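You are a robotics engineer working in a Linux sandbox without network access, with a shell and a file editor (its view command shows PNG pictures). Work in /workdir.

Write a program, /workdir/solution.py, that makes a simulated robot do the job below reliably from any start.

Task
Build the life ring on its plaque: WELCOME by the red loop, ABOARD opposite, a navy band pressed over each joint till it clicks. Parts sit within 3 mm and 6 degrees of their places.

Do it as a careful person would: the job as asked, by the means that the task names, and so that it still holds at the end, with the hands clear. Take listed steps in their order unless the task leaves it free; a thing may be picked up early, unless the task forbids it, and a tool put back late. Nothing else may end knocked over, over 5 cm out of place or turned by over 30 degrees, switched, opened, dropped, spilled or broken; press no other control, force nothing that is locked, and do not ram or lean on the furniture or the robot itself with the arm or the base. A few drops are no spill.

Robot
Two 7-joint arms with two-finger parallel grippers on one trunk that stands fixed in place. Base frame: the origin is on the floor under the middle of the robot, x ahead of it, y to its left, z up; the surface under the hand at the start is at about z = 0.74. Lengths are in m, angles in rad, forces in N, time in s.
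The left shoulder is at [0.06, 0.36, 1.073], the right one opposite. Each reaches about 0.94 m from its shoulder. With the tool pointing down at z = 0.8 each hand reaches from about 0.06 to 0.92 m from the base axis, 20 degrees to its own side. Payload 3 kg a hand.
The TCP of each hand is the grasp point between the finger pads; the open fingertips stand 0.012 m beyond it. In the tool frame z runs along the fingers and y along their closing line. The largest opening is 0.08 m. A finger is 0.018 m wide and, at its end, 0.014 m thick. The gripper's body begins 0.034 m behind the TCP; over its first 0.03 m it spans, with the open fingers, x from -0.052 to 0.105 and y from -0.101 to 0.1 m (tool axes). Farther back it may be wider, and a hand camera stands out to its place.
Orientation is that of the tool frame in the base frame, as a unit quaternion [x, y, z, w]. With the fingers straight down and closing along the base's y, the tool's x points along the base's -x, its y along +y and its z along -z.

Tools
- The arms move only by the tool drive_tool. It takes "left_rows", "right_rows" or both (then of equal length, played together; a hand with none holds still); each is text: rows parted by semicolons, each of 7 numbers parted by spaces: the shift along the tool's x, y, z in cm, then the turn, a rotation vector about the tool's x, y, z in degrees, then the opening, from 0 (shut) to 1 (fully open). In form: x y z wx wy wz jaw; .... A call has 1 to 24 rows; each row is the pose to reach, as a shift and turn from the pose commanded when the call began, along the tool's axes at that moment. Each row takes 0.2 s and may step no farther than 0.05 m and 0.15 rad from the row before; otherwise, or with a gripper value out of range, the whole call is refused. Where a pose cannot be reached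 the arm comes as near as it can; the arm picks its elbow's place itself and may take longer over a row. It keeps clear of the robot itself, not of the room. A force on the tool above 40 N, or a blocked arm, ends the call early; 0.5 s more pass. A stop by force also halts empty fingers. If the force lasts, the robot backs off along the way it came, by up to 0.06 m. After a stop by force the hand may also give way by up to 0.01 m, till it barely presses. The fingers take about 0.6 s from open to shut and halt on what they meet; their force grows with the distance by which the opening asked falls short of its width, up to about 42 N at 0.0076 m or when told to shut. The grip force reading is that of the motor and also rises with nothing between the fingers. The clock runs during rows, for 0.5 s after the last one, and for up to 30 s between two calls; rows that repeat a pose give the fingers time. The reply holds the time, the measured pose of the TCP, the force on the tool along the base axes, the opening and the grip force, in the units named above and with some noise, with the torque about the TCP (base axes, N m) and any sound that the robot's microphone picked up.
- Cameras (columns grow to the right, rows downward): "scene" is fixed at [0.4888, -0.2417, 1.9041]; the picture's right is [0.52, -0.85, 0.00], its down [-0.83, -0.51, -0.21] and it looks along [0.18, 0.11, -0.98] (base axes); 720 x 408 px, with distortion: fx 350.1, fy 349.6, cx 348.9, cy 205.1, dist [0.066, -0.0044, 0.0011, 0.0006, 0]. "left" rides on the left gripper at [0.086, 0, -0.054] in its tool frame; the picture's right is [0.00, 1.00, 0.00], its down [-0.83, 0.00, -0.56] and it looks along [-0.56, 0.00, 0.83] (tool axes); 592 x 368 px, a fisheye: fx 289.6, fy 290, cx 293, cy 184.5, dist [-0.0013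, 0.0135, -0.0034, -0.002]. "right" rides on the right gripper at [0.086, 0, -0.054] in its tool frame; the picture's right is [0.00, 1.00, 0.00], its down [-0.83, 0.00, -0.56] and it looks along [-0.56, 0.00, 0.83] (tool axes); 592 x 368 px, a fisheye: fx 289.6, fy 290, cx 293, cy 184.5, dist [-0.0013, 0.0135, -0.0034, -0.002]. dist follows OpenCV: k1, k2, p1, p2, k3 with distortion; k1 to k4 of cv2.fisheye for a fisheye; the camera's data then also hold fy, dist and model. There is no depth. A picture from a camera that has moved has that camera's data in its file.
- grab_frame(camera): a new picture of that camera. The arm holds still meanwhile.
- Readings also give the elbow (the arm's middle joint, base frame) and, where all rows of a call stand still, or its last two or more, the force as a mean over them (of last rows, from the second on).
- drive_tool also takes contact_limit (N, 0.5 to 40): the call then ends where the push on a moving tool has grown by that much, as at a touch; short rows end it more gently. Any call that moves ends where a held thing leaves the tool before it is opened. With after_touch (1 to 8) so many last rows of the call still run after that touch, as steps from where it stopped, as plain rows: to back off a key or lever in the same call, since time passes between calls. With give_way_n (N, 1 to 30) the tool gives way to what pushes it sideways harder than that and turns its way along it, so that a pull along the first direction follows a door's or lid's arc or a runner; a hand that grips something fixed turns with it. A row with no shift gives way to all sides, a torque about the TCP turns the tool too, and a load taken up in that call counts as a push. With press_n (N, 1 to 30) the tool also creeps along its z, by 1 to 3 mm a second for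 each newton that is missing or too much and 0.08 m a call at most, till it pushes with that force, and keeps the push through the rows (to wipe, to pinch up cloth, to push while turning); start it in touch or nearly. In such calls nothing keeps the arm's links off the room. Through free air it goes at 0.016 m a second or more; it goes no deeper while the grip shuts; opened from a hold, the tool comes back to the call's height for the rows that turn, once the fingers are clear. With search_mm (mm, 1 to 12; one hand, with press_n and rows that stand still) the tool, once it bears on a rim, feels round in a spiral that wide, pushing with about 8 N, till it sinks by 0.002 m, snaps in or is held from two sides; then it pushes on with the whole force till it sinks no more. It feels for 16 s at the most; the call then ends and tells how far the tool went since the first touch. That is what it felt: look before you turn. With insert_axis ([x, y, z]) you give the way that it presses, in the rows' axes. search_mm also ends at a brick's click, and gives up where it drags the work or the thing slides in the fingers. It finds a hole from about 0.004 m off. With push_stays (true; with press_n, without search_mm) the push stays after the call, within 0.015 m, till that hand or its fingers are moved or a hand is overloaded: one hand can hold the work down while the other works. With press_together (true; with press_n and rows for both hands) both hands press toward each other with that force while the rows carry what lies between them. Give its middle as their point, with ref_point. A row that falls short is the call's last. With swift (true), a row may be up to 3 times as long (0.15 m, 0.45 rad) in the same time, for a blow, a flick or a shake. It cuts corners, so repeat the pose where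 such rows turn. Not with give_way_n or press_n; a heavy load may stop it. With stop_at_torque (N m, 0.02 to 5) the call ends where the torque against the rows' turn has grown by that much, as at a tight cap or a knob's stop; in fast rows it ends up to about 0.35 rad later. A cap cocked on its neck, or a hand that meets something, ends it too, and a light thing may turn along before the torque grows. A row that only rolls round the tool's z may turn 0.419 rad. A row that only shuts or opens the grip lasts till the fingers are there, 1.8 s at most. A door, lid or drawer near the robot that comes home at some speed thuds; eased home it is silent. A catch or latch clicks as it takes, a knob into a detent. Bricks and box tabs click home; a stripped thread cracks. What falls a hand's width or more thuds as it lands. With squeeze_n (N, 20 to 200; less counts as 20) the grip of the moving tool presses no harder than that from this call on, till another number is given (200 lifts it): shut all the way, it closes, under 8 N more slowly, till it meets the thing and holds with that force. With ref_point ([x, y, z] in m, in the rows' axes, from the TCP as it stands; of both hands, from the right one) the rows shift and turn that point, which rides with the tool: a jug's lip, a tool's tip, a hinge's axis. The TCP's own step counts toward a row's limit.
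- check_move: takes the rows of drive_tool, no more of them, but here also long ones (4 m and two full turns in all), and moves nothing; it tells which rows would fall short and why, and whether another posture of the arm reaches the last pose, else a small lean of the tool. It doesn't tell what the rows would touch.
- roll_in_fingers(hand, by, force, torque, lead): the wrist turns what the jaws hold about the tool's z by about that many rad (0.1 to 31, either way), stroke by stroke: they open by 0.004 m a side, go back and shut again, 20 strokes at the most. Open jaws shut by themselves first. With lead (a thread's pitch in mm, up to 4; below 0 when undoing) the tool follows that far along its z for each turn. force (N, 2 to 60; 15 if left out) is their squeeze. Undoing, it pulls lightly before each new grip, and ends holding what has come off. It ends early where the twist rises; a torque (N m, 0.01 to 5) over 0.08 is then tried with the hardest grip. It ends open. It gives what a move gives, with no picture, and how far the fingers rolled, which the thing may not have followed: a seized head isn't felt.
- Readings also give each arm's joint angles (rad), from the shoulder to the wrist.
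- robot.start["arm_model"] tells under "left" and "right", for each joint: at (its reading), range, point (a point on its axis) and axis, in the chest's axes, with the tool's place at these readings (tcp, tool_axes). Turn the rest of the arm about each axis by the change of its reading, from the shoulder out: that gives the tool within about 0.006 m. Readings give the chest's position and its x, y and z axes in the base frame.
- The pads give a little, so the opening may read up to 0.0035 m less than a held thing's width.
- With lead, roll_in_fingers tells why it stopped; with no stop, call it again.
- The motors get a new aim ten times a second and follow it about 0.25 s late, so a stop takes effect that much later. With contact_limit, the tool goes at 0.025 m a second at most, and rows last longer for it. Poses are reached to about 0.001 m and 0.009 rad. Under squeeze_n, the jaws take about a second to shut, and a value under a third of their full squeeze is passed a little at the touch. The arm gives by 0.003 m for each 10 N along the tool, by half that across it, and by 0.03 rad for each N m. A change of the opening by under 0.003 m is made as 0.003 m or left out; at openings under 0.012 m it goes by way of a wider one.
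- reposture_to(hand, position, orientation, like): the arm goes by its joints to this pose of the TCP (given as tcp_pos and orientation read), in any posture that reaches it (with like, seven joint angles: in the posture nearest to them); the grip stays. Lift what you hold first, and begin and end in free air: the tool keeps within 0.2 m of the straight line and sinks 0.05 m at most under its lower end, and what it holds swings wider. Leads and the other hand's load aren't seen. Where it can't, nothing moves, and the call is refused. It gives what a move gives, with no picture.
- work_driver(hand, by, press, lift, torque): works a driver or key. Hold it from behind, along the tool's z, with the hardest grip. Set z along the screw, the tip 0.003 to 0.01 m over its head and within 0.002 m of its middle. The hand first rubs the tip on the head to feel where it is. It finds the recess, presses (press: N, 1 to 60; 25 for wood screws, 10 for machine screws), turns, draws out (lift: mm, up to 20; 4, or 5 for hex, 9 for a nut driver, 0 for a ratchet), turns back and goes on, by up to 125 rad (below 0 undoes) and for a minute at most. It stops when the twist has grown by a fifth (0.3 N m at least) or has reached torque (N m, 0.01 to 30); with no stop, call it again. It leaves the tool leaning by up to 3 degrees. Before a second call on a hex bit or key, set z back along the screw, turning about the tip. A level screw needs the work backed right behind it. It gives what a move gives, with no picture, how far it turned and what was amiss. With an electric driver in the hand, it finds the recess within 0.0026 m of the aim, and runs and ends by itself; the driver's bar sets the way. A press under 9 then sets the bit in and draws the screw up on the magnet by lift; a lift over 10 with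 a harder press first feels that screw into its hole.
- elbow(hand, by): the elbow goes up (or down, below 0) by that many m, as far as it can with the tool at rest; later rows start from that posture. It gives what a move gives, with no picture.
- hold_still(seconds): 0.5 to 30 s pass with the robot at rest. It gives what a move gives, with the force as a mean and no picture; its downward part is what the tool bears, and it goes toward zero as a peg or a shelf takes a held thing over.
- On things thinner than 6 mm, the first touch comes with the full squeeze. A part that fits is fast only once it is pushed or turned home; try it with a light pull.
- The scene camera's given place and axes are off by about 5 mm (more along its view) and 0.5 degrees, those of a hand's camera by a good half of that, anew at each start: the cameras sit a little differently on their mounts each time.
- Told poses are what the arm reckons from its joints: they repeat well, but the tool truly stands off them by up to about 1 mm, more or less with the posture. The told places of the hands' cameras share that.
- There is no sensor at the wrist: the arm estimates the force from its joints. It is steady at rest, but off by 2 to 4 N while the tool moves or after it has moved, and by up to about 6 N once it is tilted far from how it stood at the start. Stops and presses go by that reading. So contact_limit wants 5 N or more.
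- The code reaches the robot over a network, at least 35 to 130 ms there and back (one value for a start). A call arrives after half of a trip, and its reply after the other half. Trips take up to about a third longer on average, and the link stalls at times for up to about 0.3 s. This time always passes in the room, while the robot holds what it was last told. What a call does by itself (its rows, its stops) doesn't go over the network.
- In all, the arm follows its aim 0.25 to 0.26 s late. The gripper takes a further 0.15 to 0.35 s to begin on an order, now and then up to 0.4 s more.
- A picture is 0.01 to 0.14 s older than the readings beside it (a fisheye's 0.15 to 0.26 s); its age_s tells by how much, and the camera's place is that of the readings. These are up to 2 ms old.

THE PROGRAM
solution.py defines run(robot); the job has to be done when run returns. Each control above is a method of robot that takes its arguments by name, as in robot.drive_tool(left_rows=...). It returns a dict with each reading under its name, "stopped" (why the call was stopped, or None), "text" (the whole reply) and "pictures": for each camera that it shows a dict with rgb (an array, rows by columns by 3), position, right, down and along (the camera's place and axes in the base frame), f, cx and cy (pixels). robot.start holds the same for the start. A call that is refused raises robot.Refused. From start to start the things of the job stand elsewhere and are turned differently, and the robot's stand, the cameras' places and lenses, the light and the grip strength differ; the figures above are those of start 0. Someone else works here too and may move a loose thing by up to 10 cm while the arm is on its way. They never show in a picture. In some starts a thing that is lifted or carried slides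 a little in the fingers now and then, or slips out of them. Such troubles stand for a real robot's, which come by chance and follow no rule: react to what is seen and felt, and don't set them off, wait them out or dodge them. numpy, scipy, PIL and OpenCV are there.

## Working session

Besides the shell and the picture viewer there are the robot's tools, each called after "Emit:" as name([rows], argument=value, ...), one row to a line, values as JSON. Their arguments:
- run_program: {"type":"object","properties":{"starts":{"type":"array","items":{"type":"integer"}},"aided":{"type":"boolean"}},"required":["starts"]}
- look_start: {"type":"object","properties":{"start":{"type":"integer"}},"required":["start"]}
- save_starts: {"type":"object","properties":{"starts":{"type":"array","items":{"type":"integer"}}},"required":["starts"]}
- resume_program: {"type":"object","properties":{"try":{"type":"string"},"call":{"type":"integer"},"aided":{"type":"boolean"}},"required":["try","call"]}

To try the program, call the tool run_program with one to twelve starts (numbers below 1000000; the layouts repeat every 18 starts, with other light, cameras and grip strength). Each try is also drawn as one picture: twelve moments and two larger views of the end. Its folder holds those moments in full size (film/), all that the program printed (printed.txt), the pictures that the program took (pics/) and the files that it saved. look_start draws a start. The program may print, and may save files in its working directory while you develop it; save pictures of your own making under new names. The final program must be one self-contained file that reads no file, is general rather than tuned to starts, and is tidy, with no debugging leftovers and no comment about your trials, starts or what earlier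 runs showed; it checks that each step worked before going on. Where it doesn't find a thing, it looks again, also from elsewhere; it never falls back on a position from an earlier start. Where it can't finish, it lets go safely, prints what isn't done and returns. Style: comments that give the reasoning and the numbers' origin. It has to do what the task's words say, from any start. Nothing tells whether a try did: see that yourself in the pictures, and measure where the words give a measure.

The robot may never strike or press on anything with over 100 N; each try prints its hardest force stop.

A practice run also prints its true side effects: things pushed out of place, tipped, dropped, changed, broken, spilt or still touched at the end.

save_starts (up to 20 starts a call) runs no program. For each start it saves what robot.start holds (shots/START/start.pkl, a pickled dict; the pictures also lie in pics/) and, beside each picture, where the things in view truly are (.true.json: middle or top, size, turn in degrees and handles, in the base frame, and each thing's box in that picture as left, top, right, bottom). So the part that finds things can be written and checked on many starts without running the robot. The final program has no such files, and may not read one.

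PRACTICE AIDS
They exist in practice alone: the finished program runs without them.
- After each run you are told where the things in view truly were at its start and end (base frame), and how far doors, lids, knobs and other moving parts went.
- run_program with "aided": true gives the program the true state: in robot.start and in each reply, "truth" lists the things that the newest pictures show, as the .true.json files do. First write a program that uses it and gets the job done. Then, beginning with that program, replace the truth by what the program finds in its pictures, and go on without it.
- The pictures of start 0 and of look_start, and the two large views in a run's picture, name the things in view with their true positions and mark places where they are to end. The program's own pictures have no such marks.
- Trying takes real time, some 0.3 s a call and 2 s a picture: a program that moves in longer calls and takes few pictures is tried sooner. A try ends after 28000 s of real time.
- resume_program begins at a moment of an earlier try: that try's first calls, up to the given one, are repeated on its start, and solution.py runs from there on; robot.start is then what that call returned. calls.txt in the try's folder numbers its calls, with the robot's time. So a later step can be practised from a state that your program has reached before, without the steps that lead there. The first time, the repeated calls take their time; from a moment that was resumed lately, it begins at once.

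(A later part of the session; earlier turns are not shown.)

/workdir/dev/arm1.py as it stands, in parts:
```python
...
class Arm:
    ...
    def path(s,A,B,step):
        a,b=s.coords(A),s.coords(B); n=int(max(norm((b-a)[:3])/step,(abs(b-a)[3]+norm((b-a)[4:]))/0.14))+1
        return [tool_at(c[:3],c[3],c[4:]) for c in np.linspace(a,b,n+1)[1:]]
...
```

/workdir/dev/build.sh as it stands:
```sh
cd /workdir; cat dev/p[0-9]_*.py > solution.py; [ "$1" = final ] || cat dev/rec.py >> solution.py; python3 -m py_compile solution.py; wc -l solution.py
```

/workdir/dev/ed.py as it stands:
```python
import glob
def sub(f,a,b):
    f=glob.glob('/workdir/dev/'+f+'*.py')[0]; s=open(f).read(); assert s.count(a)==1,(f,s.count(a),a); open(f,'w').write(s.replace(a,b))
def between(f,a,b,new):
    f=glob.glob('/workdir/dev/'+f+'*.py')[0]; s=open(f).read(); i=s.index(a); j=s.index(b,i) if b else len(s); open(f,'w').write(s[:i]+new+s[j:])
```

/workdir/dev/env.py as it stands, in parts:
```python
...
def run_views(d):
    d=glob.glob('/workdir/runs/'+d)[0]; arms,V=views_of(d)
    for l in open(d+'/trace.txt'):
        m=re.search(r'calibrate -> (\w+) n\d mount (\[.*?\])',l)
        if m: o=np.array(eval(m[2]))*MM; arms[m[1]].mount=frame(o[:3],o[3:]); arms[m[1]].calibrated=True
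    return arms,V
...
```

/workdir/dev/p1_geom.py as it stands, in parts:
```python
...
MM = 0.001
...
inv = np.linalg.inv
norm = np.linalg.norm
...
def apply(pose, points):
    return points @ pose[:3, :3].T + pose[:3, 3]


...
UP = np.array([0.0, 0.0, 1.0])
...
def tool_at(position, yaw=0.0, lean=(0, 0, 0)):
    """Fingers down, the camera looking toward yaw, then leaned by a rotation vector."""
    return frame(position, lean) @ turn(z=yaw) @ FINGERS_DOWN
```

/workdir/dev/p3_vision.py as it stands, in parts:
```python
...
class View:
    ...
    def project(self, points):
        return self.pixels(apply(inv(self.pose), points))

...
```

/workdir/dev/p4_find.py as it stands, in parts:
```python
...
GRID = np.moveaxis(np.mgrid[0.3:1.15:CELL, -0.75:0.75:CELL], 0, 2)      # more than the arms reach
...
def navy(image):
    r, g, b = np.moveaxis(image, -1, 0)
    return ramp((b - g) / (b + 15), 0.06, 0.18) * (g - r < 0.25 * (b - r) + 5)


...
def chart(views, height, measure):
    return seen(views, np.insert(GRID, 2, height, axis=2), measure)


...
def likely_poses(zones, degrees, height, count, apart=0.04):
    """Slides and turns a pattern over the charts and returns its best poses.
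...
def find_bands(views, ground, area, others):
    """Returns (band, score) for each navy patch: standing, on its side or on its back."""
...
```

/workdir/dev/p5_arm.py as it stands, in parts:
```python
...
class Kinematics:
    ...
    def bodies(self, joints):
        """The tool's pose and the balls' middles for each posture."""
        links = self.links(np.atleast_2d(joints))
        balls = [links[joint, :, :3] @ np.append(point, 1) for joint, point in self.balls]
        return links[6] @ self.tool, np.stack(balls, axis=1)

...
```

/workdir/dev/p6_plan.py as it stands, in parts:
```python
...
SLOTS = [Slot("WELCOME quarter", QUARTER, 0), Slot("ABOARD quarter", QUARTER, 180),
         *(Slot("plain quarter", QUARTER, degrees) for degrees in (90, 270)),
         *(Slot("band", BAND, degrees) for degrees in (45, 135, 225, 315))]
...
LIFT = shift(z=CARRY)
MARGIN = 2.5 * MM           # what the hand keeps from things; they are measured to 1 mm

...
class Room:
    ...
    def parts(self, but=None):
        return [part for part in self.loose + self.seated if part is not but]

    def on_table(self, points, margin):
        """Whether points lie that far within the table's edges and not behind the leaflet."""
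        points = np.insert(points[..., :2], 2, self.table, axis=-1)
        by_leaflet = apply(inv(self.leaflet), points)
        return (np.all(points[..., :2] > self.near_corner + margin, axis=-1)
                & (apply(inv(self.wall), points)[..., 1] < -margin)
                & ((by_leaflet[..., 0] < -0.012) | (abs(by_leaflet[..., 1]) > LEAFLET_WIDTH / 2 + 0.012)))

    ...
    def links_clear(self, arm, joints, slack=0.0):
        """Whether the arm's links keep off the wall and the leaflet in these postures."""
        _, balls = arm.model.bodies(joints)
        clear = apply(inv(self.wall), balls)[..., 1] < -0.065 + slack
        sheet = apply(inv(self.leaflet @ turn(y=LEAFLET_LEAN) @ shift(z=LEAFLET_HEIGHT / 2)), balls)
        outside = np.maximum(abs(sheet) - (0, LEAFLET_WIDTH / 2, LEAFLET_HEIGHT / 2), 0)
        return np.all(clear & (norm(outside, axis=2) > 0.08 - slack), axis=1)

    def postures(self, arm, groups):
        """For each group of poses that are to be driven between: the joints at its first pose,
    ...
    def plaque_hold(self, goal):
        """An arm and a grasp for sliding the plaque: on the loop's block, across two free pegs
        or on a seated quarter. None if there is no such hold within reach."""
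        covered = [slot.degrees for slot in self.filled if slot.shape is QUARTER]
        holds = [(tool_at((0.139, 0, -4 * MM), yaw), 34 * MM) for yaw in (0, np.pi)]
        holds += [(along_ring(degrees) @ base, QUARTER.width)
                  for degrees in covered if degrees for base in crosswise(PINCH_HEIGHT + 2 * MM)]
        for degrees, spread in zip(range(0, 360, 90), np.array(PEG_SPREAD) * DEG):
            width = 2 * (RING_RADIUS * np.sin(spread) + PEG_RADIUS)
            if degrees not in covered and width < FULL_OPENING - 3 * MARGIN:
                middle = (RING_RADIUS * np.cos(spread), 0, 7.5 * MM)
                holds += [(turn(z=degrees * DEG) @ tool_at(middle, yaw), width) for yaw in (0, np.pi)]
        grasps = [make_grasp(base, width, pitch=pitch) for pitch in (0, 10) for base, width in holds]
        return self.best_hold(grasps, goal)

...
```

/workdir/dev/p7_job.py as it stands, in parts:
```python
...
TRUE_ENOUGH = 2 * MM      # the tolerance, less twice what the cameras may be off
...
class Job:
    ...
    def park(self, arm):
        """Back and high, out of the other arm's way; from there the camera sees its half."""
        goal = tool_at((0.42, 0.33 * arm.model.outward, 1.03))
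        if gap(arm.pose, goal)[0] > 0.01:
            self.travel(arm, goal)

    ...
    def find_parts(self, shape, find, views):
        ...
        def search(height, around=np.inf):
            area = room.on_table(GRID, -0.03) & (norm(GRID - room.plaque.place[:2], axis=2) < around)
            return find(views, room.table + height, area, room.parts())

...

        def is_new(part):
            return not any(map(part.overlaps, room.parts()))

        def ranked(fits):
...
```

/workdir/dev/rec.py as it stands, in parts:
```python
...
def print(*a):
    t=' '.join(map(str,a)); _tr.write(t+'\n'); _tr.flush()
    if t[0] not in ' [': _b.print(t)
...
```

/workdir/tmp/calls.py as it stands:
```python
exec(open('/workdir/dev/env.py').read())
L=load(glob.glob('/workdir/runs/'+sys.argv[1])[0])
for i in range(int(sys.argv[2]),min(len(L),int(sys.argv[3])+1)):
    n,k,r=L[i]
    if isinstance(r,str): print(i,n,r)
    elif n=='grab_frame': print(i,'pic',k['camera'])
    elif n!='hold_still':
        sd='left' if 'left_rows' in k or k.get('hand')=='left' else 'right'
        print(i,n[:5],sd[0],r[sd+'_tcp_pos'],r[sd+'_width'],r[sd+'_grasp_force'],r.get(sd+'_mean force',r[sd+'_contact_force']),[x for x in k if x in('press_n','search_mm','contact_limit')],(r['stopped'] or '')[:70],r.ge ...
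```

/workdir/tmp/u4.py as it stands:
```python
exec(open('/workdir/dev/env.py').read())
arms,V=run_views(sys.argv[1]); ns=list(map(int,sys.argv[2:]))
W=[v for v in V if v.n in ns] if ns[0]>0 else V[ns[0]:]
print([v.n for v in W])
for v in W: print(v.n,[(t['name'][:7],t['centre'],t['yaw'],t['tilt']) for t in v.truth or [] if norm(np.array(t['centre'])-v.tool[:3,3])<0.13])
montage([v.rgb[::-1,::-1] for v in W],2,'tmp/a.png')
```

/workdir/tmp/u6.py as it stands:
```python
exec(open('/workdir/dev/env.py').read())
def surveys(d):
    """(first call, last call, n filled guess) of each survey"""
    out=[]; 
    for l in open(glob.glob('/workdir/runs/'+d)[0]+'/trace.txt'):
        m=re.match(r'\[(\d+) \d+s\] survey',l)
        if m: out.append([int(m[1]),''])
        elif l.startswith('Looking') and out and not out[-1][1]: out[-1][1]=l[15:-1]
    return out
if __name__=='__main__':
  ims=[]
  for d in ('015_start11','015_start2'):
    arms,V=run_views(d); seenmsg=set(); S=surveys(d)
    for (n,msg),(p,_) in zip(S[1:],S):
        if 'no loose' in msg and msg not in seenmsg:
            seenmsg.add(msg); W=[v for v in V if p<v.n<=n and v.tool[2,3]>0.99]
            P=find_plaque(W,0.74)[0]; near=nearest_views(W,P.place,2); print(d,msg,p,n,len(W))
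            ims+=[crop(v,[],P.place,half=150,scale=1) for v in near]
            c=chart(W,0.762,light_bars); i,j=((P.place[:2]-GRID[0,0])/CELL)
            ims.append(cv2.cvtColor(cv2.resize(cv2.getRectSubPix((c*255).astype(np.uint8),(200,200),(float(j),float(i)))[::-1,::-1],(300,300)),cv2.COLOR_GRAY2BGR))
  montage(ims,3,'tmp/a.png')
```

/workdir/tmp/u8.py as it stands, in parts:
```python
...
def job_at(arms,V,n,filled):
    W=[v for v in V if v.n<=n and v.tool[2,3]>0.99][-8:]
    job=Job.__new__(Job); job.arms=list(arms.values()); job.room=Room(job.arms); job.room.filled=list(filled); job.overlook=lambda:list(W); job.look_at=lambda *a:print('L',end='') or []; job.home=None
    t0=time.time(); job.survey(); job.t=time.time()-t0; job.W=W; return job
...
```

```bash
cd /workdir && cat dev/p4_find.py
```

```text
# --------------------------------------------------------------------------------------
# Finding: the pictures are laid out as seen from above and searched by colour and form
# --------------------------------------------------------------------------------------

CELL = 2.5 * MM
GRID = np.moveaxis(np.mgrid[0.3:1.15:CELL, -0.75:0.75:CELL], 0, 2)      # more than the arms reach
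UPTURNED = "upturned quarter"
UPSIDE_DOWN = shift(z=QUARTER_HEIGHT) @ turn(x=np.pi)


def ramp(value, low, high):
    return np.clip((value - low) / (high - low), 0, 1)


# Colours are told by ratios, which hold in light and shade; 15 levels damp the grain.

def navy(image):
    r, g, b = np.moveaxis(image, -1, 0)
    return ramp((b - g) / (b + 15), 0.06, 0.18) * (g - r < 0.25 * (b - r) + 5)


def blue(image):
    r, _, b = np.moveaxis(image, -1, 0)
    return ramp((b - r) / (b + 15), 0, 1)


def red(image):
    r, g, _ = np.moveaxis(image, -1, 0)
    return ramp((r - g) / (r + 15), 0.28, 0.45)


def wood(image):
    _, g, b = np.moveaxis(image, -1, 0)
    return ramp((g - b) / (g + 15), 0.05, 0.13)


def lightness(image):
    return np.log(image.min(axis=-1) + 15)


def disc(width):
    return cv2.getStructuringElement(cv2.MORPH_ELLIPSE, (int(width / CELL) | 1,) * 2)


def light_bars(image):
    """What is lighter than its surroundings and under 0.08 m wide, lettering filled in."""
    light = cv2.morphologyEx(lightness(image), cv2.MORPH_CLOSE, disc(0.012))
    return ramp(cv2.morphologyEx(light, cv2.MORPH_TOPHAT, disc(0.08)), 0.02, 0.3) ** 0.5


def blue_strokes(image):
    return ramp(cv2.morphologyEx(blue(image), cv2.MORPH_TOPHAT, disc(0.018)), 0.04, 0.15)


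def step(values, axis, width):
    """By how much the values rise along an axis, between strips of that width."""
    cells = round(width / CELL)
    kernel = np.r_[-np.ones(cells), 0, np.ones(cells)][None] / cells
    return cv2.filter2D(values, -1, kernel if axis else kernel.T)


def paper_edge(image):
    return np.clip(step(lightness(image), 0, 0.005) / 0.1, -1, 1) * (1 - grown(wood(image), 4))


def print_on_paper(image):
    return ramp(cv2.morphologyEx(lightness(image), cv2.MORPH_BLACKHAT, disc(0.02)), 0.1, 0.3)


def wall_foot(image):
    """The table's grey is bluish, the wall's warm."""
    r, _, b = np.moveaxis(cv2.blur(image, (1, 9)), -1, 0)
    warmth = step((r - b) / (r + b + 15), 1, 0.01)
    return np.clip(warmth / 0.12, -1, 1) * (abs(warmth) < 0.2)


def seen(views, points, measure):
    """The mean of a measure of the colours at these points; near pictures count most."""
    total, weights = 0, 1e-3
    for view in views:
        pixels = view.project(points)
        nearness = ramp(norm(points - view.pose[:3, 3], axis=-1), 0.75, 0.3)
        weight = nearness ** 2 * ~marked(view.hand, pixels)
        total = total + weight * measure(sample(cv2.blur(view.image, (3, 3)), pixels))
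        weights = weights + weight
    return np.float32(total / weights)


def chart(views, height, measure):
    return seen(views, np.insert(GRID, 2, height, axis=2), measure)


def patch(x, y):
    return np.mgrid[x[0]:x[1]:1.7 * MM, y[0]:y[1]:1.7 * MM, 0:1].reshape(3, -1).T


def likely_poses(zones, degrees, height, count, apart=0.04):
    """Slides and turns a pattern over the charts and returns its best poses.
    A zone is (chart, points in the pattern's frame, weight of the chart's mean there)."""
    half = int(max(norm(points, axis=1).max() for _, points, _ in zones) / CELL) + 2
    scores = np.zeros((len(degrees), *GRID.shape[:2]), np.float32)
    for score, angle in zip(scores, degrees):
        for values, points, weight in zones:
            kernel = np.zeros((2 * half + 1,) * 2, np.float32)
            cells = np.round(apply(turn(z=angle * DEG), points)[:, :2] / CELL).astype(int) + half
            np.add.at(kernel, tuple(cells.T), weight / len(points))
            score += cv2.filter2D(values, -1, kernel, borderType=cv2.BORDER_CONSTANT)
    best, poses = scores.max(axis=0), []
    for _ in range(count):
        row, column = np.unravel_index(best.argmax(), best.shape)
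        angle = degrees[scores[:, row, column].argmax()]
        poses.append(frame((*GRID[row, column], height), (0, 0, angle * DEG)))
        best[norm(GRID - GRID[row, column], axis=2) < apart] = -np.inf
    return poses


def nearest_views(views, place, count=4):
    """The pictures that show this place from nearest by."""
    def distance(view):
        hidden = marked(view.hand, view.project(place[None]))[0]
        return norm(view.pose[:3, 3] - place) + 0.2 * hidden
    return sorted(views, key=distance)[:count]


def find_wall(views, table):
    """The foot of the wall at the table's left end; its y axis points into the wall."""
    values = chart(views, table, wall_foot) * (GRID[..., 1] > 0)
    zone = values, patch((-0.35, 0.35), (-0.002, 0.003)), 1
    # The colour changes at the table's edge, which stands 17 mm off the wall; 10 are counted on.
    return likely_poses([zone], range(-4, 5, 2), table, 1)[0] @ shift(y=0.01)


def find_table_edges(views, table):
    """x of the front edge, with the wooden floor beyond it; y of the right, by the blue cloth."""
    grey = chart(views, table, lambda image: (1 - wood(image)) * (blue(image) < 0.4))
    front = np.argmax(np.median(grey, axis=1) > 0.5)
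    right = np.argmax(np.percentile(grey, 70, axis=0) > 0.5)
    return GRID[front, right]


def find_leaflet(views, table):
    """The middle of the leaflet's lower edge; it leans back along its x axis."""
    half = LEAFLET_WIDTH / 2
    edges = chart(views, table, paper_edge)
    line = patch((-0.003, 0.004), (-half - 0.05, half + 0.05))
    within = abs(line[:, 1]) < half
    zones = [(edges, line[within], 1), (np.maximum(edges, 0), line[~within], -0.3),
             (chart(views, table, print_on_paper), patch((0.03, 0.12), (-half, half)), 1)]
    return likely_poses(zones, range(-20, 21), table, 1)[0]


def find_boards(views, table):
    values = chart(views, table + BOARD_THICKNESS, wood)
    area = patch((-BOARD_DEPTH / 2, BOARD_DEPTH / 2), (-BOARD_WIDTH / 2, BOARD_WIDTH / 2))
    return likely_poses([(values, area, 1)], range(-90, 90, 3), table, 2, BOARD_WIDTH)


def find_plaque(views, table, filled=()):
    """Looks for the anchor with the red loop over it; returns the plaque and its score."""
    face = table + PLAQUE_THICKNESS
    anchor = PLAQUE.edges[norm(PLAQUE.edges[:, 0], axis=1) < 0.05, 0]
    zones = [(chart(views, face, blue_strokes), anchor, 2),
             (chart(views, face + 0.008, red), patch((0.118, 0.14), (-0.014, 0.014)), 1)]
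    fits = []
    for pose in likely_poses(zones, range(0, 360, 5), face, 3):
        seated = [Thing(slot.name, slot.shape, pose @ along_ring(slot.degrees)) for slot in filled]
        fits += [fit(Thing("plaque", PLAQUE, pose), [view], seated, FLAT)
                 for view in nearest_views(views, pose[:3, 3], 2)]
    return best_of(fits)


def find_quarters(views, ground, area, others):
    """Returns (quarter, score) for each light, curved bar in that area of the chart."""
    values = chart(views, ground + 0.022, light_bars) * area
    points = patch((-0.08, 0.05), (-0.11, 0.11))
    radius = norm(points + (RING_RADIUS, 0, 0), axis=1)
    beyond = np.maximum(abs(radius - RING_RADIUS) - QUARTER.width / 2,
                        (abs(np.arcsin(points[:, 1] / radius)) - np.pi / 4) * radius)
    zones = [(values, points[beyond < 0], 1), (values, points[abs(beyond - 0.013) < 0.007], -1)]
    found = []
    for pose in likely_poses(zones, range(0, 360, 8), ground, 8, 0.06):
        # Its shaded foot shows poorly, so the fit starts with and without a board under it.
        near, fits = nearest_views(views, pose[:3, 3]), []
        for side, height in itertools.product((np.eye(4), UPSIDE_DOWN), (BOARD_THICKNESS, 0)):
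            guess = Thing("quarter", QUARTER, shift(z=height) @ pose @ side)
            level, _ = fit(guess, near, others, ON_GROUND, (12, 10, 7, 5))
            fits += [fit(level, near, others, LOOSE, reaches) for reaches in ((4, 3, 2), (10, 7, 5, 3, 2))]
            if best_of(fits)[1] > SURE:
                break
        found.append(best_of(fits))
    return found


def find_bands(views, ground, area, others):
    """Returns (band, score) for each navy patch: standing, on its side or on its back."""
    values, around = chart(views, ground + 0.022, navy), patch((-0.05, 0.05), (-0.05, 0.05))
    zones = [(values * area, around[norm(around, axis=1) < 0.022], 1),
             (values, around[norm(around, axis=1) > 0.04], -1.5)]      # not a cloth's edge
    points = BAND.cloud[np.r_[0:13:2, 14:25:2, 39:52:2]] * (0.93, 0.75, 0.95)
    centring = shift(*-points.mean(axis=0))
    rests = [turn(z=yaw * DEG) @ turn(x=tip * DEG) @ centring
             for tip, span in ((0, 180), (90, 360), (180, 180)) for yaw in range(0, span, 12)]
    bodies = np.array([apply(rest, points) for rest in rests])
    # Each patch's surroundings are carved into cells that are navy from all sides.
    cells = np.moveaxis(np.mgrid[-26:27, -26:27, -10:30], 0, 3)
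    middles = np.mgrid[-8:9, -8:9, 4:20:2].reshape(3, -1).T
    covered = middles[:, None, None] + np.round(bodies / CELL).astype(int) - cells[0, 0, 0]
    found = []
    for spot in likely_poses(zones, [0], ground, 9, 0.03):
        near = nearest_views(views, spot[:3, 3])
        solid = seen(near, spot[:3, 3] + cells * CELL, navy)
        scores = solid[tuple(np.moveaxis(covered, -1, 0))].mean(axis=2)
        if scores.max() < 0.5:
            continue
        # Of the poses that lie within those cells, the true one also covers them.
        poses = [spot @ shift(*middles[best] * CELL) @ rest
                 for best, rest in zip(scores.argmax(axis=0), rests)]
        gains = [(navy(view.image) - 0.4) * (1 - view.hand) for view in near]
        poses.sort(key=lambda pose: -sum(gain[view.silhouette(BAND.hulls, pose) > 0].sum()
                                         for view, gain in zip(near, gains)))
        found.append(best_of(fit(Thing("band", BAND, pose), near, others, LOOSE, (7, 5, 4, 3, 2))
                             for pose in poses[:4]))
    return found


def read_quarter(quarter, views):
    """Names a quarter by the print on its top: WELCOME is navy, ABOARD red."""
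    if quarter.upturned:
        return UPTURNED
    profile = arc((RING_RADIUS, 11 * MM), (22 * MM, 17 * MM), 60, 120, 20)
    top = apply(quarter.pose, revolve(profile, np.linspace(-30, 30, 90)) - (RING_RADIUS, 0, 0))

    def ink(image, channel):
        paper = cv2.morphologyEx(image[..., channel], cv2.MORPH_CLOSE, np.ones((13, 1), np.uint8))
        return np.maximum(0.98 - (image[..., channel] + 1) / (paper + 1), 0)

    near = nearest_views(views, quarter.place, 2)
    in_red, in_green = (seen(near, top, functools.partial(ink, channel=k)).mean() for k in (0, 1))
    if in_green < 0.004:      # letters take away 1 % of the light even when blurred by distance
        return "plain quarter"
    return "ABOARD quarter" if in_green > 1.6 * in_red else "WELCOME quarter"
```

```bash
cd /workdir && cat tmp/u8.py; grep -n "grab" runs/027_start52/calls.txt | awk -F: '$1>482 && $1<510' | tr '\n' ' '; python3 tmp/u4.py 027_start52 485 488 491 494 497 500
```

```text
__name__='x'; exec(open('/workdir/tmp/u6.py').read())
def job_at(arms,V,n,filled):
    W=[v for v in V if v.n<=n and v.tool[2,3]>0.99][-8:]
    job=Job.__new__(Job); job.arms=list(arms.values()); job.room=Room(job.arms); job.room.filled=list(filled); job.overlook=lambda:list(W); job.look_at=lambda *a:print('L',end='') or []; job.home=None
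    t0=time.time(); job.survey(); job.t=time.time()-t0; job.W=W; return job
if len(sys.argv)>1:
  for d,cases in (('015_start11',((131,[]),(304,[0]),(596,[0,1,2]))),('015_start2',((336,[0,1]),)),('015_start8',((600,[0,1,2,3,5,6,7]),))):
    arms,V=run_views(d)
    for n,f in cases:
        job=job_at(arms,V,n,[SLOTS[i] for i in f]); room=job.room
        print(d,n,'%.0fs'%job.t,len(room.loose),'of',8-len(f))
        for t in room.loose:
            if norm(t.place-room.plaque.place)<0.2 and (t.shape is QUARTER or len(f)>4):
                for a in job.arms:
                    t0=time.time(); g=room.fetching_grasp(a,t); print('   ',t.name,PP(t.pose),a.side,g and g.cost,'%.0fs'%(time.time()-t0))
                    if g and t.name==UPTURNED:
                        a.load=t.at(inv(g.shut)); b=[x for x in job.arms if x is not a][0]; p,gr,qa,qb=room.meeting(a,b); print('      ',np.round(p[:3,3],2),np.round(qa,2),np.round(qb,2),len(room.route(b,p@gr.pose@shift(z=-APART),qb))); a.load=None
485:485 768.0 s grab_frame 488:488 771.2 s grab_frame 491:491 775.2 s grab_frame 494:494 778.3 s grab_frame 497:497 781.4 s grab_frame 500:500 784.6 s grab_frame 503:503 788.6 s grab_frame 506:506 791.7 s grab_frame [485, 488, 491, 494, 497, 500]
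485 []
488 []
491 []
494 []
497 []
500 []
```

```bash
cd /workdir && python3 tmp/u4.py 027_start52 485 488 491 494 503 506; cat tmp/u6.py | head -20
```

```text
[485, 488, 491, 494, 503, 506]
485 []
488 []
491 []
494 []
503 []
506 []
exec(open('/workdir/dev/env.py').read())
def surveys(d):
    """(first call, last call, n filled guess) of each survey"""
    out=[]; 
    for l in open(glob.glob('/workdir/runs/'+d)[0]+'/trace.txt'):
        m=re.match(r'\[(\d+) \d+s\] survey',l)
        if m: out.append([int(m[1]),''])
        elif l.startswith('Looking') and out and not out[-1][1]: out[-1][1]=l[15:-1]
    return out
if __name__=='__main__':
  ims=[]
  for d in ('015_start11','015_start2'):
    arms,V=run_views(d); seenmsg=set(); S=surveys(d)
    for (n,msg),(p,_) in zip(S[1:],S):
        if 'no loose' in msg and msg not in seenmsg:
            seenmsg.add(msg); W=[v for v in V if p<v.n<=n and v.tool[2,3]>0.99]
            P=find_plaque(W,0.74)[0]; near=nearest_views(W,P.place,2); print(d,msg,p,n,len(W))
            ims+=[crop(v,[],P.place,half=150,scale=1) for v in near]
            c=chart(W,0.762,light_bars); i,j=((P.place[:2]-GRID[0,0])/CELL)
            ims.append(cv2.cvtColor(cv2.resize(cv2.getRectSubPix((c*255).astype(np.uint8),(200,200),(float(j),float(i)))[::-1,::-1],(300,300)),cv2.COLOR_GRAY2BGR))
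```

View /workdir/tmp/a.png

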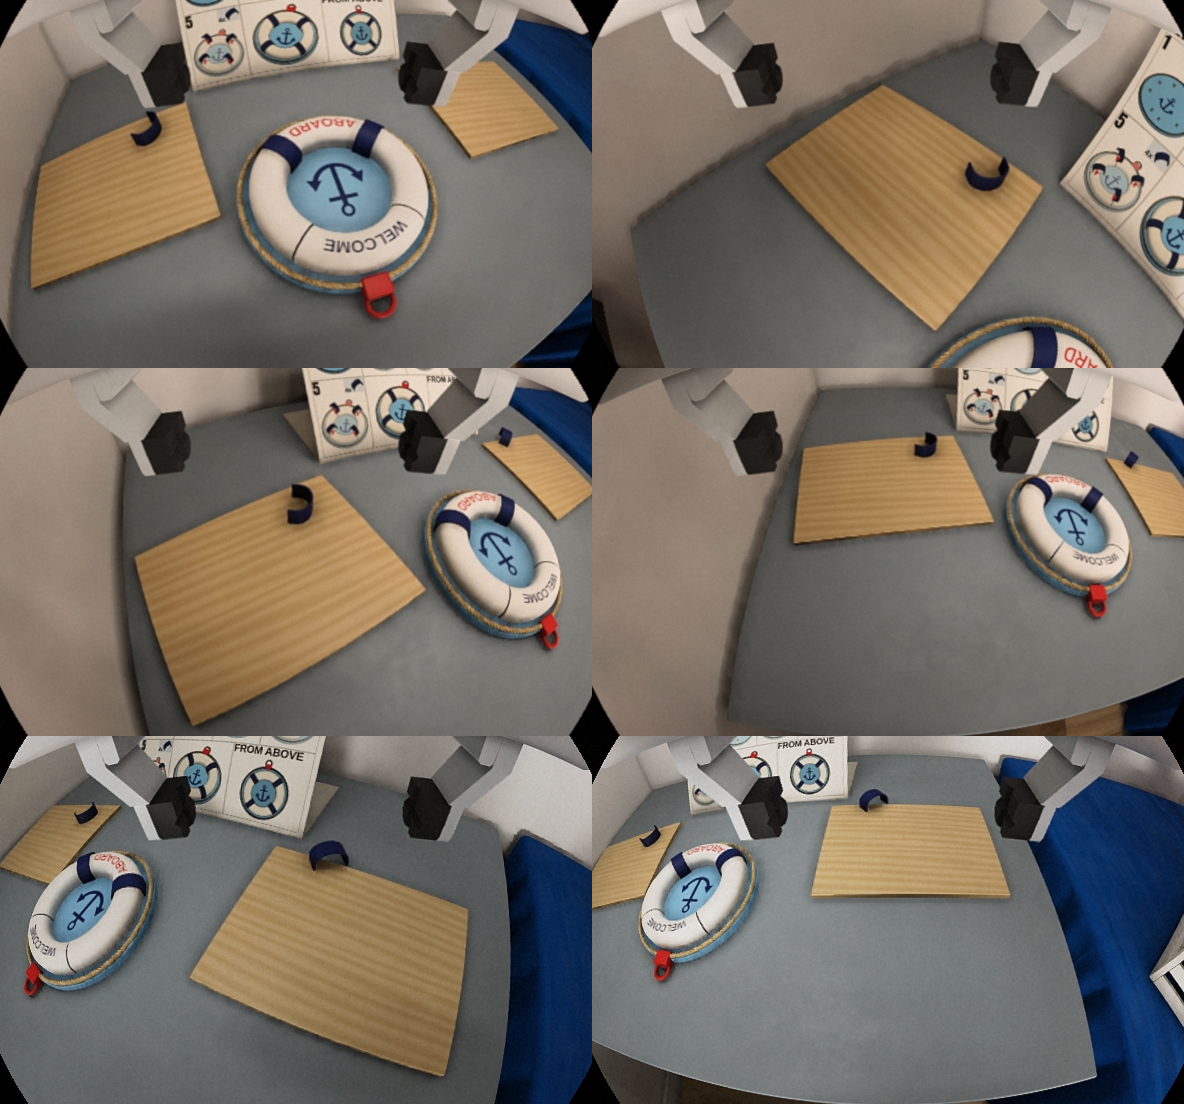

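```bash
cd /workdir && cat > tmp/q.py <<'E'
import sys; sys.argv=sys.argv[:1]
exec(open('/workdir/tmp/u8.py').read())
arms,V=run_views('027_start52')
for n,f in ((506,[0,1,2,3,5,6]),(561,[0,1,2,3,4,5,6]),(592,[0,1,2,3,4,5,6]),(622,[0,1,2,3,4,5,6])):
    job=job_at(arms,V,n,[SLOTS[i] for i in f]); room=job.room
    print(n,room.near_corner,PP(room.leaflet),[PP(t.pose) for t in room.loose])
    area=room.on_table(GRID,-0.03)
    for t,s in find_bands(job.W,room.table,area,room.seated): print('   %.2f'%s,PP(t.pose))
    values=chart(job.W,room.table+0.022,navy)
    if n==506: cv2.imwrite('tmp/b.png',cv2.resize(((values*0.8+0.2*area)*255).astype(np.uint8)[::-1,::-1],None,fx=1.5,fy=1.5))
    for v in job.W:
        p=v.project(np.array([[0.8046,0.2731,0.763]]))[0].astype(int)
        if 0<p[0]<590 and 0<p[1]<366:
            c=v.image[max(p[1]-25,0):p[1]+25,max(p[0]-25,0):p[0]+25].reshape(-1,3); d=c[np.argsort(c.sum(1))[:150]]; print('    ',v.arm.side,np.round(d.mean(0)),'%.2f'%navy(d).mean(),end='')
    print()
E
python3 tmp/q.py
```

```text
LLLLLL506 [ 0.3175 -0.6   ] [890.0, -25.0, 740.0] [0.0, 0.0, -2.0] ['[841.6, -293.8, 748.8] [-0.3, -0.2, 126.3]', '[310.3, -420.1, 806.1] [-1.8, -2.4, -90.4]']
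   0.99 [841.6, -293.8, 748.8] [-0.3, -0.2, 126.3]
   0.26 [967.7, -621.5, 758.8] [-10.2, 79.7, 90.3]
   0.29 [739.3, -613.1, 768.6] [0.4, -0.2, 175.1]
   0.34 [312.9, -588.3, 733.6] [2.7, -3.5, 102.4]
   0.45 [297.6, -366.8, 761.3] [1.2, 88.6, 93.7]
   0.39 [852.6, -630.6, 750.4] [-10.7, 78.9, 100.9]
   0.86 [668.8, -49.2, 755.2] [-1.6, 1.7, 131.3]
   1.00 [677.1, 75.6, 754.5] [0.1, 1.3, 40.1]
   0.52 [294.8, -414.5, 759.5] [-0.7, 0.5, 179.0]
     left [13. 10. 18.] 0.78     left [12.  9. 14.] 0.67     left [6. 4. 5.] 0.30     left [11.  9. 14.] 0.68     right [13. 12. 11.] 0.01     right [15. 12. 19.] 0.76     right [22. 19. 30.] 0.78
LL561 [ 0.32 -0.6 ] [890.0, -25.0, 740.0] [0.0, 0.0, -2.0] ['[292.0, -402.6, 753.5] [1.5, 88.2, 93.0]']
   0.30 [752.2, -632.5, 747.8] [-1.1, 82.8, 158.3]
   0.26 [948.3, -627.9, 754.6] [-7.3, 82.5, 84.0]
   0.36 [312.2, -603.6, 725.6] [6.6, -1.2, 101.3]
   0.24 [859.6, -626.6, 754.9] [-6.6, 82.7, 99.6]
   0.96 [669.4, -49.2, 755.0] [-2.4, 0.8, 129.8]
   0.87 [540.9, -45.6, 752.6] [-10.4, 0.1, 44.9]
   0.69 [291.3, -403.1, 753.2] [0.8, 88.9, 76.8]
   1.00 [677.3, 75.4, 755.1] [-0.1, -1.2, 41.8]
   0.62 [308.5, -448.1, 769.8] [-3.8, -2.5, -89.9]
     left [14. 11. 18.] 0.81     left [15. 12. 20.] 0.77     left [6. 4. 6.] 0.37     left [11.  9. 14.] 0.70     right [12. 10. 17.] 0.82     right [16. 13. 19.] 0.73     right [22. 19. 30.] 0.81
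LLLLLLLLLL592 [ 0.32 -0.6 ] [890.0, -25.0, 740.0] [0.0, 0.0, -1.0] []
   0.29 [731.8, -614.9, 768.3] [0.9, -3.2, -179.2]
   0.31 [971.6, -608.8, 772.3] [3.3, 4.6, -164.4]
   0.40 [841.4, -608.6, 769.0] [-2.7, 10.4, -175.2]
   0.45 [308.6, -583.8, 766.1] [1.4, -3.0, -89.3]
   0.50 [308.1, -202.8, 770.3] [-0.7, -2.6, -89.7]
   0.98 [668.2, -48.6, 756.2] [0.9, 0.3, 132.0]
   0.86 [678.1, 75.1, 753.4] [-0.8, -1.8, 39.6]
   0.70 [541.0, -44.8, 753.1] [-8.3, 1.0, 45.2]
   0.55 [306.0, -571.7, 747.5] [-0.3, 4.1, 86.8]
     left [11.  8. 14.] 0.69     left [12.  9. 14.] 0.63     left [6. 4. 6.] 0.27     left [14. 11. 17.] 0.75     right [11.  9. 10.] 0.23     right [40. 38. 37.] 0.00     right [23. 20. 31.] 0.81
622 [ 0.32 -0.6 ] [890.0, -25.0, 740.0] [0.0, 0.0, -2.0] ['[806.0, 273.4, 761.8] [0.9, 89.0, 34.9]']
   0.39 [859.7, -611.2, 770.0] [-4.8, 1.2, -165.0]
   0.49 [294.3, -374.6, 759.4] [-15.8, 74.0, -44.8]
   0.96 [668.7, -49.2, 755.4] [-0.5, 2.2, 126.8]
   0.84 [545.7, -42.2, 755.3] [5.1, -1.1, 41.1]
   0.26 [743.9, -629.4, 751.9] [-5.7, 82.7, 96.4]
   0.25 [592.5, -629.5, 752.6] [-1.9, 88.1, 55.0]
   0.98 [677.0, 74.6, 755.1] [-0.9, -3.3, 39.9]
   0.59 [308.0, -423.7, 770.3] [0.7, -1.7, -89.9]
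   1.00 [806.0, 273.4, 761.8] [0.9, 89.0, 34.9]
     left [14. 11. 19.] 0.80     left [12.  9. 16.] 0.70     left [5. 3. 5.] 0.29     left [12.  9. 15.] 0.74     right [13. 11. 18.] 0.77     right [25. 22. 33.] 0.78
```

View /workdir/tmp/b.png

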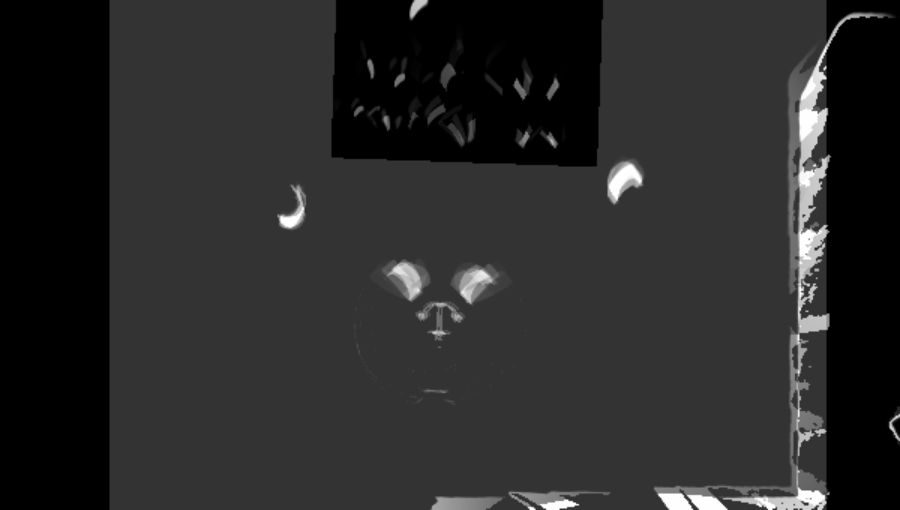

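```bash
cd /workdir && python3 tmp/calls.py 027_start52 64 72 | cut -c1-100;  python3 tmp/calls.py 027_start52 329 334 | cut -c1-100; awk '/\[368 595s\] take/,/\[440 /' runs/027_start52/trace.txt | grep -v "seat\|band" | cut -c1-150 | head -20; grep -A4 "take_hold.*plaque" runs/027_start54/trace.txt | cut -c1-110 | head -20; python3 tmp/u4.py 027_start52 68 69 70 71 332 333 334
```

```text
64 pic right
65 drive r [0.5124, -0.0114, 0.8294] 0.0495 0.2 [-1.09, -1.32, -1.95] []  
66 repos r [0.5154, -0.0129, 0.8297] 0.0495 0.0 [-2.5, -0.4, 0.2] []  
68 pic right
69 drive r [0.5153, -0.0128, 0.7941] 0.0495 0.1 [-0.65, -0.49, 1.77] ['contact_limit']  
70 pic right
71 drive r [0.5154, -0.0128, 0.7941] 0.0634 0.0 [-0.82, -0.54, 1.97] []  
72 drive r [0.5151, -0.0132, 0.8642] 0.0634 0.1 [0.7, -1.44, -0.19] []  
329 pic right
330 repos r [0.4197, -0.3301, 1.0301] 0.0801 0.0 [2.0, -1.0, 2.0] []  
331 drive l [0.42, 0.3297, 1.03] 0.0498 0.1 [-0.83, -0.07, 0.02] []  
332 repos l [0.4909, 0.0235, 0.8292] 0.0498 0.1 [1.1, 0.7, 1.4] []  
334 pic left
[368 595s] take_hold left plaque cost 0.0 
    refit plaque 0.00 d=[0.0, 0.0, 0.0, 0.0, 0.0, -0.0] 
Looking again: the plaque is not where it was seen.
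[397 632s] survey -> ba[619.6, -258.1, 749.1] [-0.7, -0.2, 69.7]; ba[696.1, 233.6, 748.9] [0.0, 0.3, 176.7]; ba[833.6, 255.8, 749.5] [-0.2, 0.4, 142.3
    refit plaque 1.00 d=[-0.5, 0.4, 1.4, 0.0, 0.0, 0.1] 
[406 651s] slide_plaque [610.2, 16.6, 754.6] [-0.0, 0.0, 177.2]
[406 651s] take_hold left plaque cost 0.0 
    refit plaque 0.96 d=[0.6, -0.1, 0.9, 0.0, 0.0, -0.0] 
    refit plaque 0.97 d=[0.0, -0.2, 0.3, 0.0, 0.0, -0.4] 
    refit plaque 0.98 d=[-0.5, -0.2, -0.8, 0.0, -0.0, -0.2] 
    refit plaque 1.00 d=[0.6, -0.6, -1.0, 0.0, 0.0, 0.0] 
    refit plaque 0.99 d=[-0.3, -0.1, 0.3, 0.0, 0.0, -0.1] 
  [437 697s drive_tool] stopped in row 3 (right hand): TOUCH 
  [438 699s drive_tool]  {'heard': 'snap'}
    refit plaque 0.99 d=[0.2, -0.0, 0.3, -0.0, 0.0, 0.1] 
    refit plaque 0.99 d=[-1.2, 0.1, 0.8, -0.0, -0.0, 0.1] 
    refit plaque 0.99 d=[-0.1, 0.1, 0.2, -0.0, 0.0, -0.0] 
  [461 732s drive_tool] stopped in row 3 (left hand): TOUCH 
  [462 735s drive_tool]  {'heard': 'snap'}
    refit plaque 0.98 d=[-0.0, -0.0, -0.1, -0.0, 0.0, -0.0] 
[52 75s] take_hold right plaque cost 0.0 
    refit plaque 1.00 d=[-0.3, 0.2, 0.0, 0.0, -0.0, 0.0] 
    refit plaque 0.96 d=[0.3, 0.0, -0.3, -0.0, 0.0, -0.0] 
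    refit plaque 0.98 d=[-1.5, 2.4, -0.5, 0.0, -0.0, -1.0] 
[64 102s] slide_plaque [612.3, -7.2, 755.5] [-0.0, 0.1, 178.9]
[64 102s] take_hold right plaque cost 0.0 
    refit plaque 0.99 d=[0.0, -0.1, -0.2, 0.0, -0.0, -0.0] 
    refit plaque 0.97 d=[0.1, -0.1, -0.1, -0.0, 0.0, 0.2] 
    refit plaque 0.99 d=[-1.4, 3.6, -0.5, 0.0, -0.0, -1.7] 
[76 118s] slide_plaque [625.4, -2.2, 755.3] [-0.0, 0.1, 177.1]
[76 118s] take_hold right plaque cost 0.0 
    refit plaque 0.97 d=[0.1, -0.1, 0.1, -0.0, -0.0, -0.0] 
    refit plaque 0.94 d=[-0.1, -0.2, 0.3, -0.1, 0.0, 0.0] 
    refit plaque 0.99 d=[-0.2, -0.1, -0.3, -0.0, -0.0, -0.6] 
[88 139s] take_hold left WELCOME quarter cost 0.0
--
[425 666s] take_hold left plaque cost 0.0 
    refit plaque 1.00 d=[1.0, -1.3, -0.4, -0.0, 0.0, -0.1] 
    refit plaque 0.99 d=[-0.2, 0.1, -0.1, -0.0, -0.0, -0.0] 
    refit plaque 1.00 d=[-0.1, 0.2, -0.6, -0.0, 0.0, -0.0] 
[68, 70, 334]
68 []
70 []
334 []
```

View /workdir/tmp/a.png

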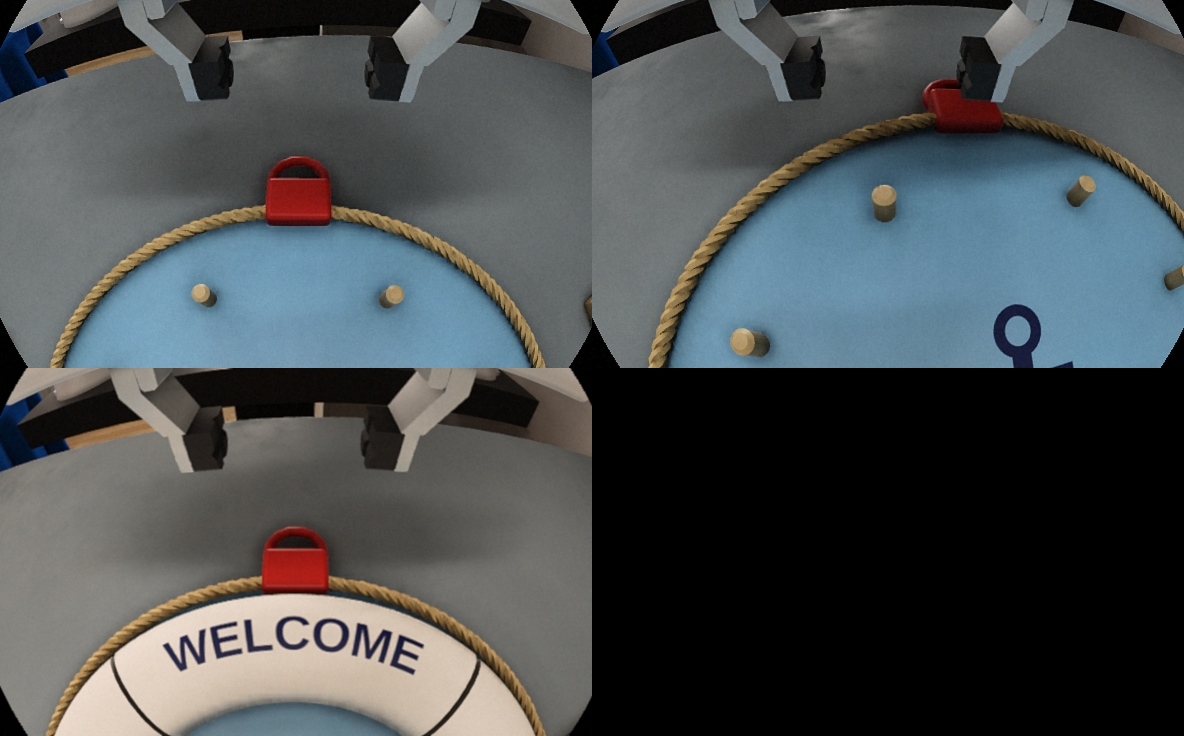

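```bash
cd /workdir && cat > tmp/e.py <<'E'
import sys; sys.path.insert(0,'/workdir/dev')
from ed import *
sub('p6','''        holds = [(tool_at((0.139, 0, -4 * MM), yaw), 34 * MM) for yaw in (0, np.pi)]
''','''        holds = [(tool_at((0.139, 0, -4 * MM), np.pi), 34 * MM)]      # the camera faces the anchor
''')
sub('p7','area = room.on_table(GRID, -0.03) &','area = room.on_table(GRID, 0.01) &')
sub('p7','''        def is_new(part):
            return not any(map(part.overlaps, room.parts()))
''','''        def is_new(part):
            return room.on_table(part.place, 0) and not any(map(part.overlaps, room.parts()))
''')
sub('p4','likely_poses(zones, [0], ground, 9, 0.03)','likely_poses(zones, [0], ground, 12, 0.03)')
sub('p6','''        """Whether the arm's links keep off the wall and the leaflet in these postures."""
        _, balls = arm.model.bodies(joints)
        clear = apply(inv(self.wall), balls)[..., 1] < -0.065 + slack
''','''        """Whether the links keep off the wall, the other hand where it parks, and the leaflet."""
        _, balls = arm.model.bodies(joints)
        clear = apply(inv(self.wall), balls)[..., 1] < -0.065 + slack
        clear &= norm(balls - PARKED * (1, -arm.model.outward, 1) - 0.1 * UP, axis=2) > 0.16 - slack
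''')
sub('p6','MARGIN = 2.5 * MM ','PARKED = np.array([0.42, 0.33, 1.03])      # of the left hand: back and high, by its shoulder\nMARGIN = 2.5 * MM ')
sub('p7','''        """Back and high, out of the other arm's way; from there the camera sees its half."""
        goal = tool_at((0.42, 0.33 * arm.model.outward, 1.03))''','''        """Out of the other arm's way; from there the camera sees its half of the table."""
        goal = tool_at(PARKED * (1, arm.model.outward, 1))''')
E
python3 tmp/e.py && sh dev/build.sh && sed -i 's/area=room.on_table(GRID,-0.03)/area=room.on_table(GRID,0.01)/; /for v in job.W/,$d' tmp/q.py && python3 tmp/q.py; cat tmp/t7b.py; cat tmp/par.sh
```

```text
1934 solution.py
506 [ 0.3175 -0.6   ] [890.0, -25.0, 740.0] [0.0, 0.0, -2.0] ['[805.5, 273.2, 762.5] [0.8, 89.1, 41.0]', '[841.6, -293.8, 748.8] [-0.3, -0.2, 126.3]']
   0.99 [841.6, -293.8, 748.8] [-0.3, -0.2, 126.3]
   0.86 [668.8, -49.2, 755.2] [-1.6, 1.7, 131.3]
   1.00 [677.1, 75.6, 754.5] [0.1, 1.3, 40.1]
   0.99 [805.5, 273.2, 762.5] [0.8, 89.1, 41.0]
   0.98 [841.6, -293.8, 748.8] [-0.3, -0.2, 126.3]
   0.99 [841.6, -293.8, 748.8] [-0.3, -0.1, 126.2]
   0.98 [677.0, 75.2, 754.6] [-1.2, -0.9, 40.6]
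   0.79 [669.4, -48.6, 755.3] [-0.5, -0.7, 132.2]
   0.78 [669.0, -48.8, 755.2] [1.2, 1.3, 130.5]
   0.99 [805.5, 273.2, 762.5] [0.8, 89.1, 41.0]
561 [ 0.32 -0.6 ] [890.0, -25.0, 740.0] [0.0, 0.0, -2.0] ['[805.4, 273.1, 762.0] [1.2, 88.8, 56.7]']
   0.96 [669.4, -49.2, 755.0] [-2.4, 0.8, 129.8]
   0.87 [540.9, -45.6, 752.6] [-10.4, 0.1, 44.9]
   1.00 [677.3, 75.4, 755.1] [-0.1, -1.2, 41.8]
   0.99 [805.4, 273.1, 762.0] [1.2, 88.8, 56.7]
   0.79 [541.7, -45.1, 753.2] [-2.6, 0.3, 43.4]
   0.30 [852.3, -577.9, 757.4] [14.7, 72.7, 145.6]
   0.28 [749.0, -606.3, 773.7] [-1.4, 6.3, 175.2]
   0.30 [942.0, -581.1, 755.5] [20.0, 68.7, 143.7]
   0.44 [1013.8, -579.4, 761.2] [8.9, 70.5, 167.8]
   1.00 [670.3, -48.1, 755.4] [-2.8, -0.4, 131.9]
   0.98 [677.0, 75.3, 754.8] [-1.0, -0.2, 41.5]
592 [ 0.32 -0.6 ] [890.0, -25.0, 740.0] [0.0, 0.0, -1.0] ['[804.9, 273.3, 762.2] [0.6, 89.4, 67.8]']
   0.98 [668.2, -48.6, 756.2] [0.9, 0.3, 132.0]
   0.86 [678.1, 75.1, 753.4] [-0.8, -1.8, 39.6]
   0.70 [541.0, -44.8, 753.1] [-8.3, 1.0, 45.2]
   0.99 [804.9, 273.3, 762.2] [0.6, 89.4, 67.8]
   0.74 [539.9, -43.9, 752.6] [-9.2, 7.4, 48.0]
   0.40 [676.8, 73.5, 753.0] [-3.0, -0.5, 37.5]
   0.84 [669.3, -47.8, 754.9] [1.0, -0.2, 131.2]
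   0.87 [669.7, -54.4, 752.6] [-5.4, 7.5, 126.8]
   0.99 [804.9, 273.3, 762.2] [0.6, 89.4, 67.8]
622 [ 0.32 -0.6 ] [890.0, -25.0, 740.0] [0.0, 0.0, -2.0] ['[806.0, 273.4, 761.8] [0.9, 89.0, 34.9]']
   0.96 [668.7, -49.2, 755.4] [-0.5, 2.2, 126.8]
   0.84 [545.7, -42.2, 755.3] [5.1, -1.1, 41.1]
   0.98 [677.0, 74.6, 755.1] [-0.9, -3.3, 39.9]
   1.00 [806.0, 273.4, 761.8] [0.9, 89.0, 34.9]
   0.37 [856.3, -605.5, 774.0] [-3.4, 0.8, -167.8]
   0.66 [543.6, -47.6, 755.7] [-1.6, -7.8, 38.5]
   0.29 [728.0, -607.4, 771.9] [-0.9, 5.7, -178.1]
   1.00 [668.1, -49.2, 755.4] [0.1, 1.9, 129.3]
   0.26 [594.6, -626.6, 755.7] [-4.2, 85.8, 67.3]
   0.98 [676.6, 75.0, 755.5] [-0.8, -2.8, 41.0]
   0.92 [806.1, 273.5, 761.6] [1.1, 88.8, 78.5]
exec(open('/workdir/tmp/dry.py').read())
for s in map(int,sys.argv[1:]):
    arms,V,p=calibrated_views(s); job=Job.__new__(Job); job.arms=list(arms.values()); job.room=Room(job.arms); job.home=None; job.overlook=lambda:V; job.n=0; job.mind=9
    out=[]; t0=time.time()
    try: job.build()
    except Setback as e: out.append('SETBACK %s; loose %s'%(e,[t.name[:2] for t in job.room.loose]))
    print(s,'home %.3f'%(0 if job.home is None else gap(job.home,job.room.plaque.pose)[0]),' '.join(out),'swings',job.n,'armgap %.2f'%job.mind,'%.0fs'%(time.time()-t0),flush=True)
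export OMP_NUM_THREADS=1 OPENBLAS_NUM_THREADS=1; python3 $1 0 1 2 3 4 5 6 7 8 > /workdir/tmp/o1 2>&1 & python3 $1 9 10 11 12 13 14 15 16 17 >/workdir/tmp/o2 2>&1; wait; cat /workdir/tmp/o1 /workdir/tmp/o2
```

```bash
cd /workdir && sed -i 's/ground, 12, 0.03)/ground, 10, 0.03)/' dev/p4_find.py && sh dev/build.sh
```

```text
1934 solution.py
```

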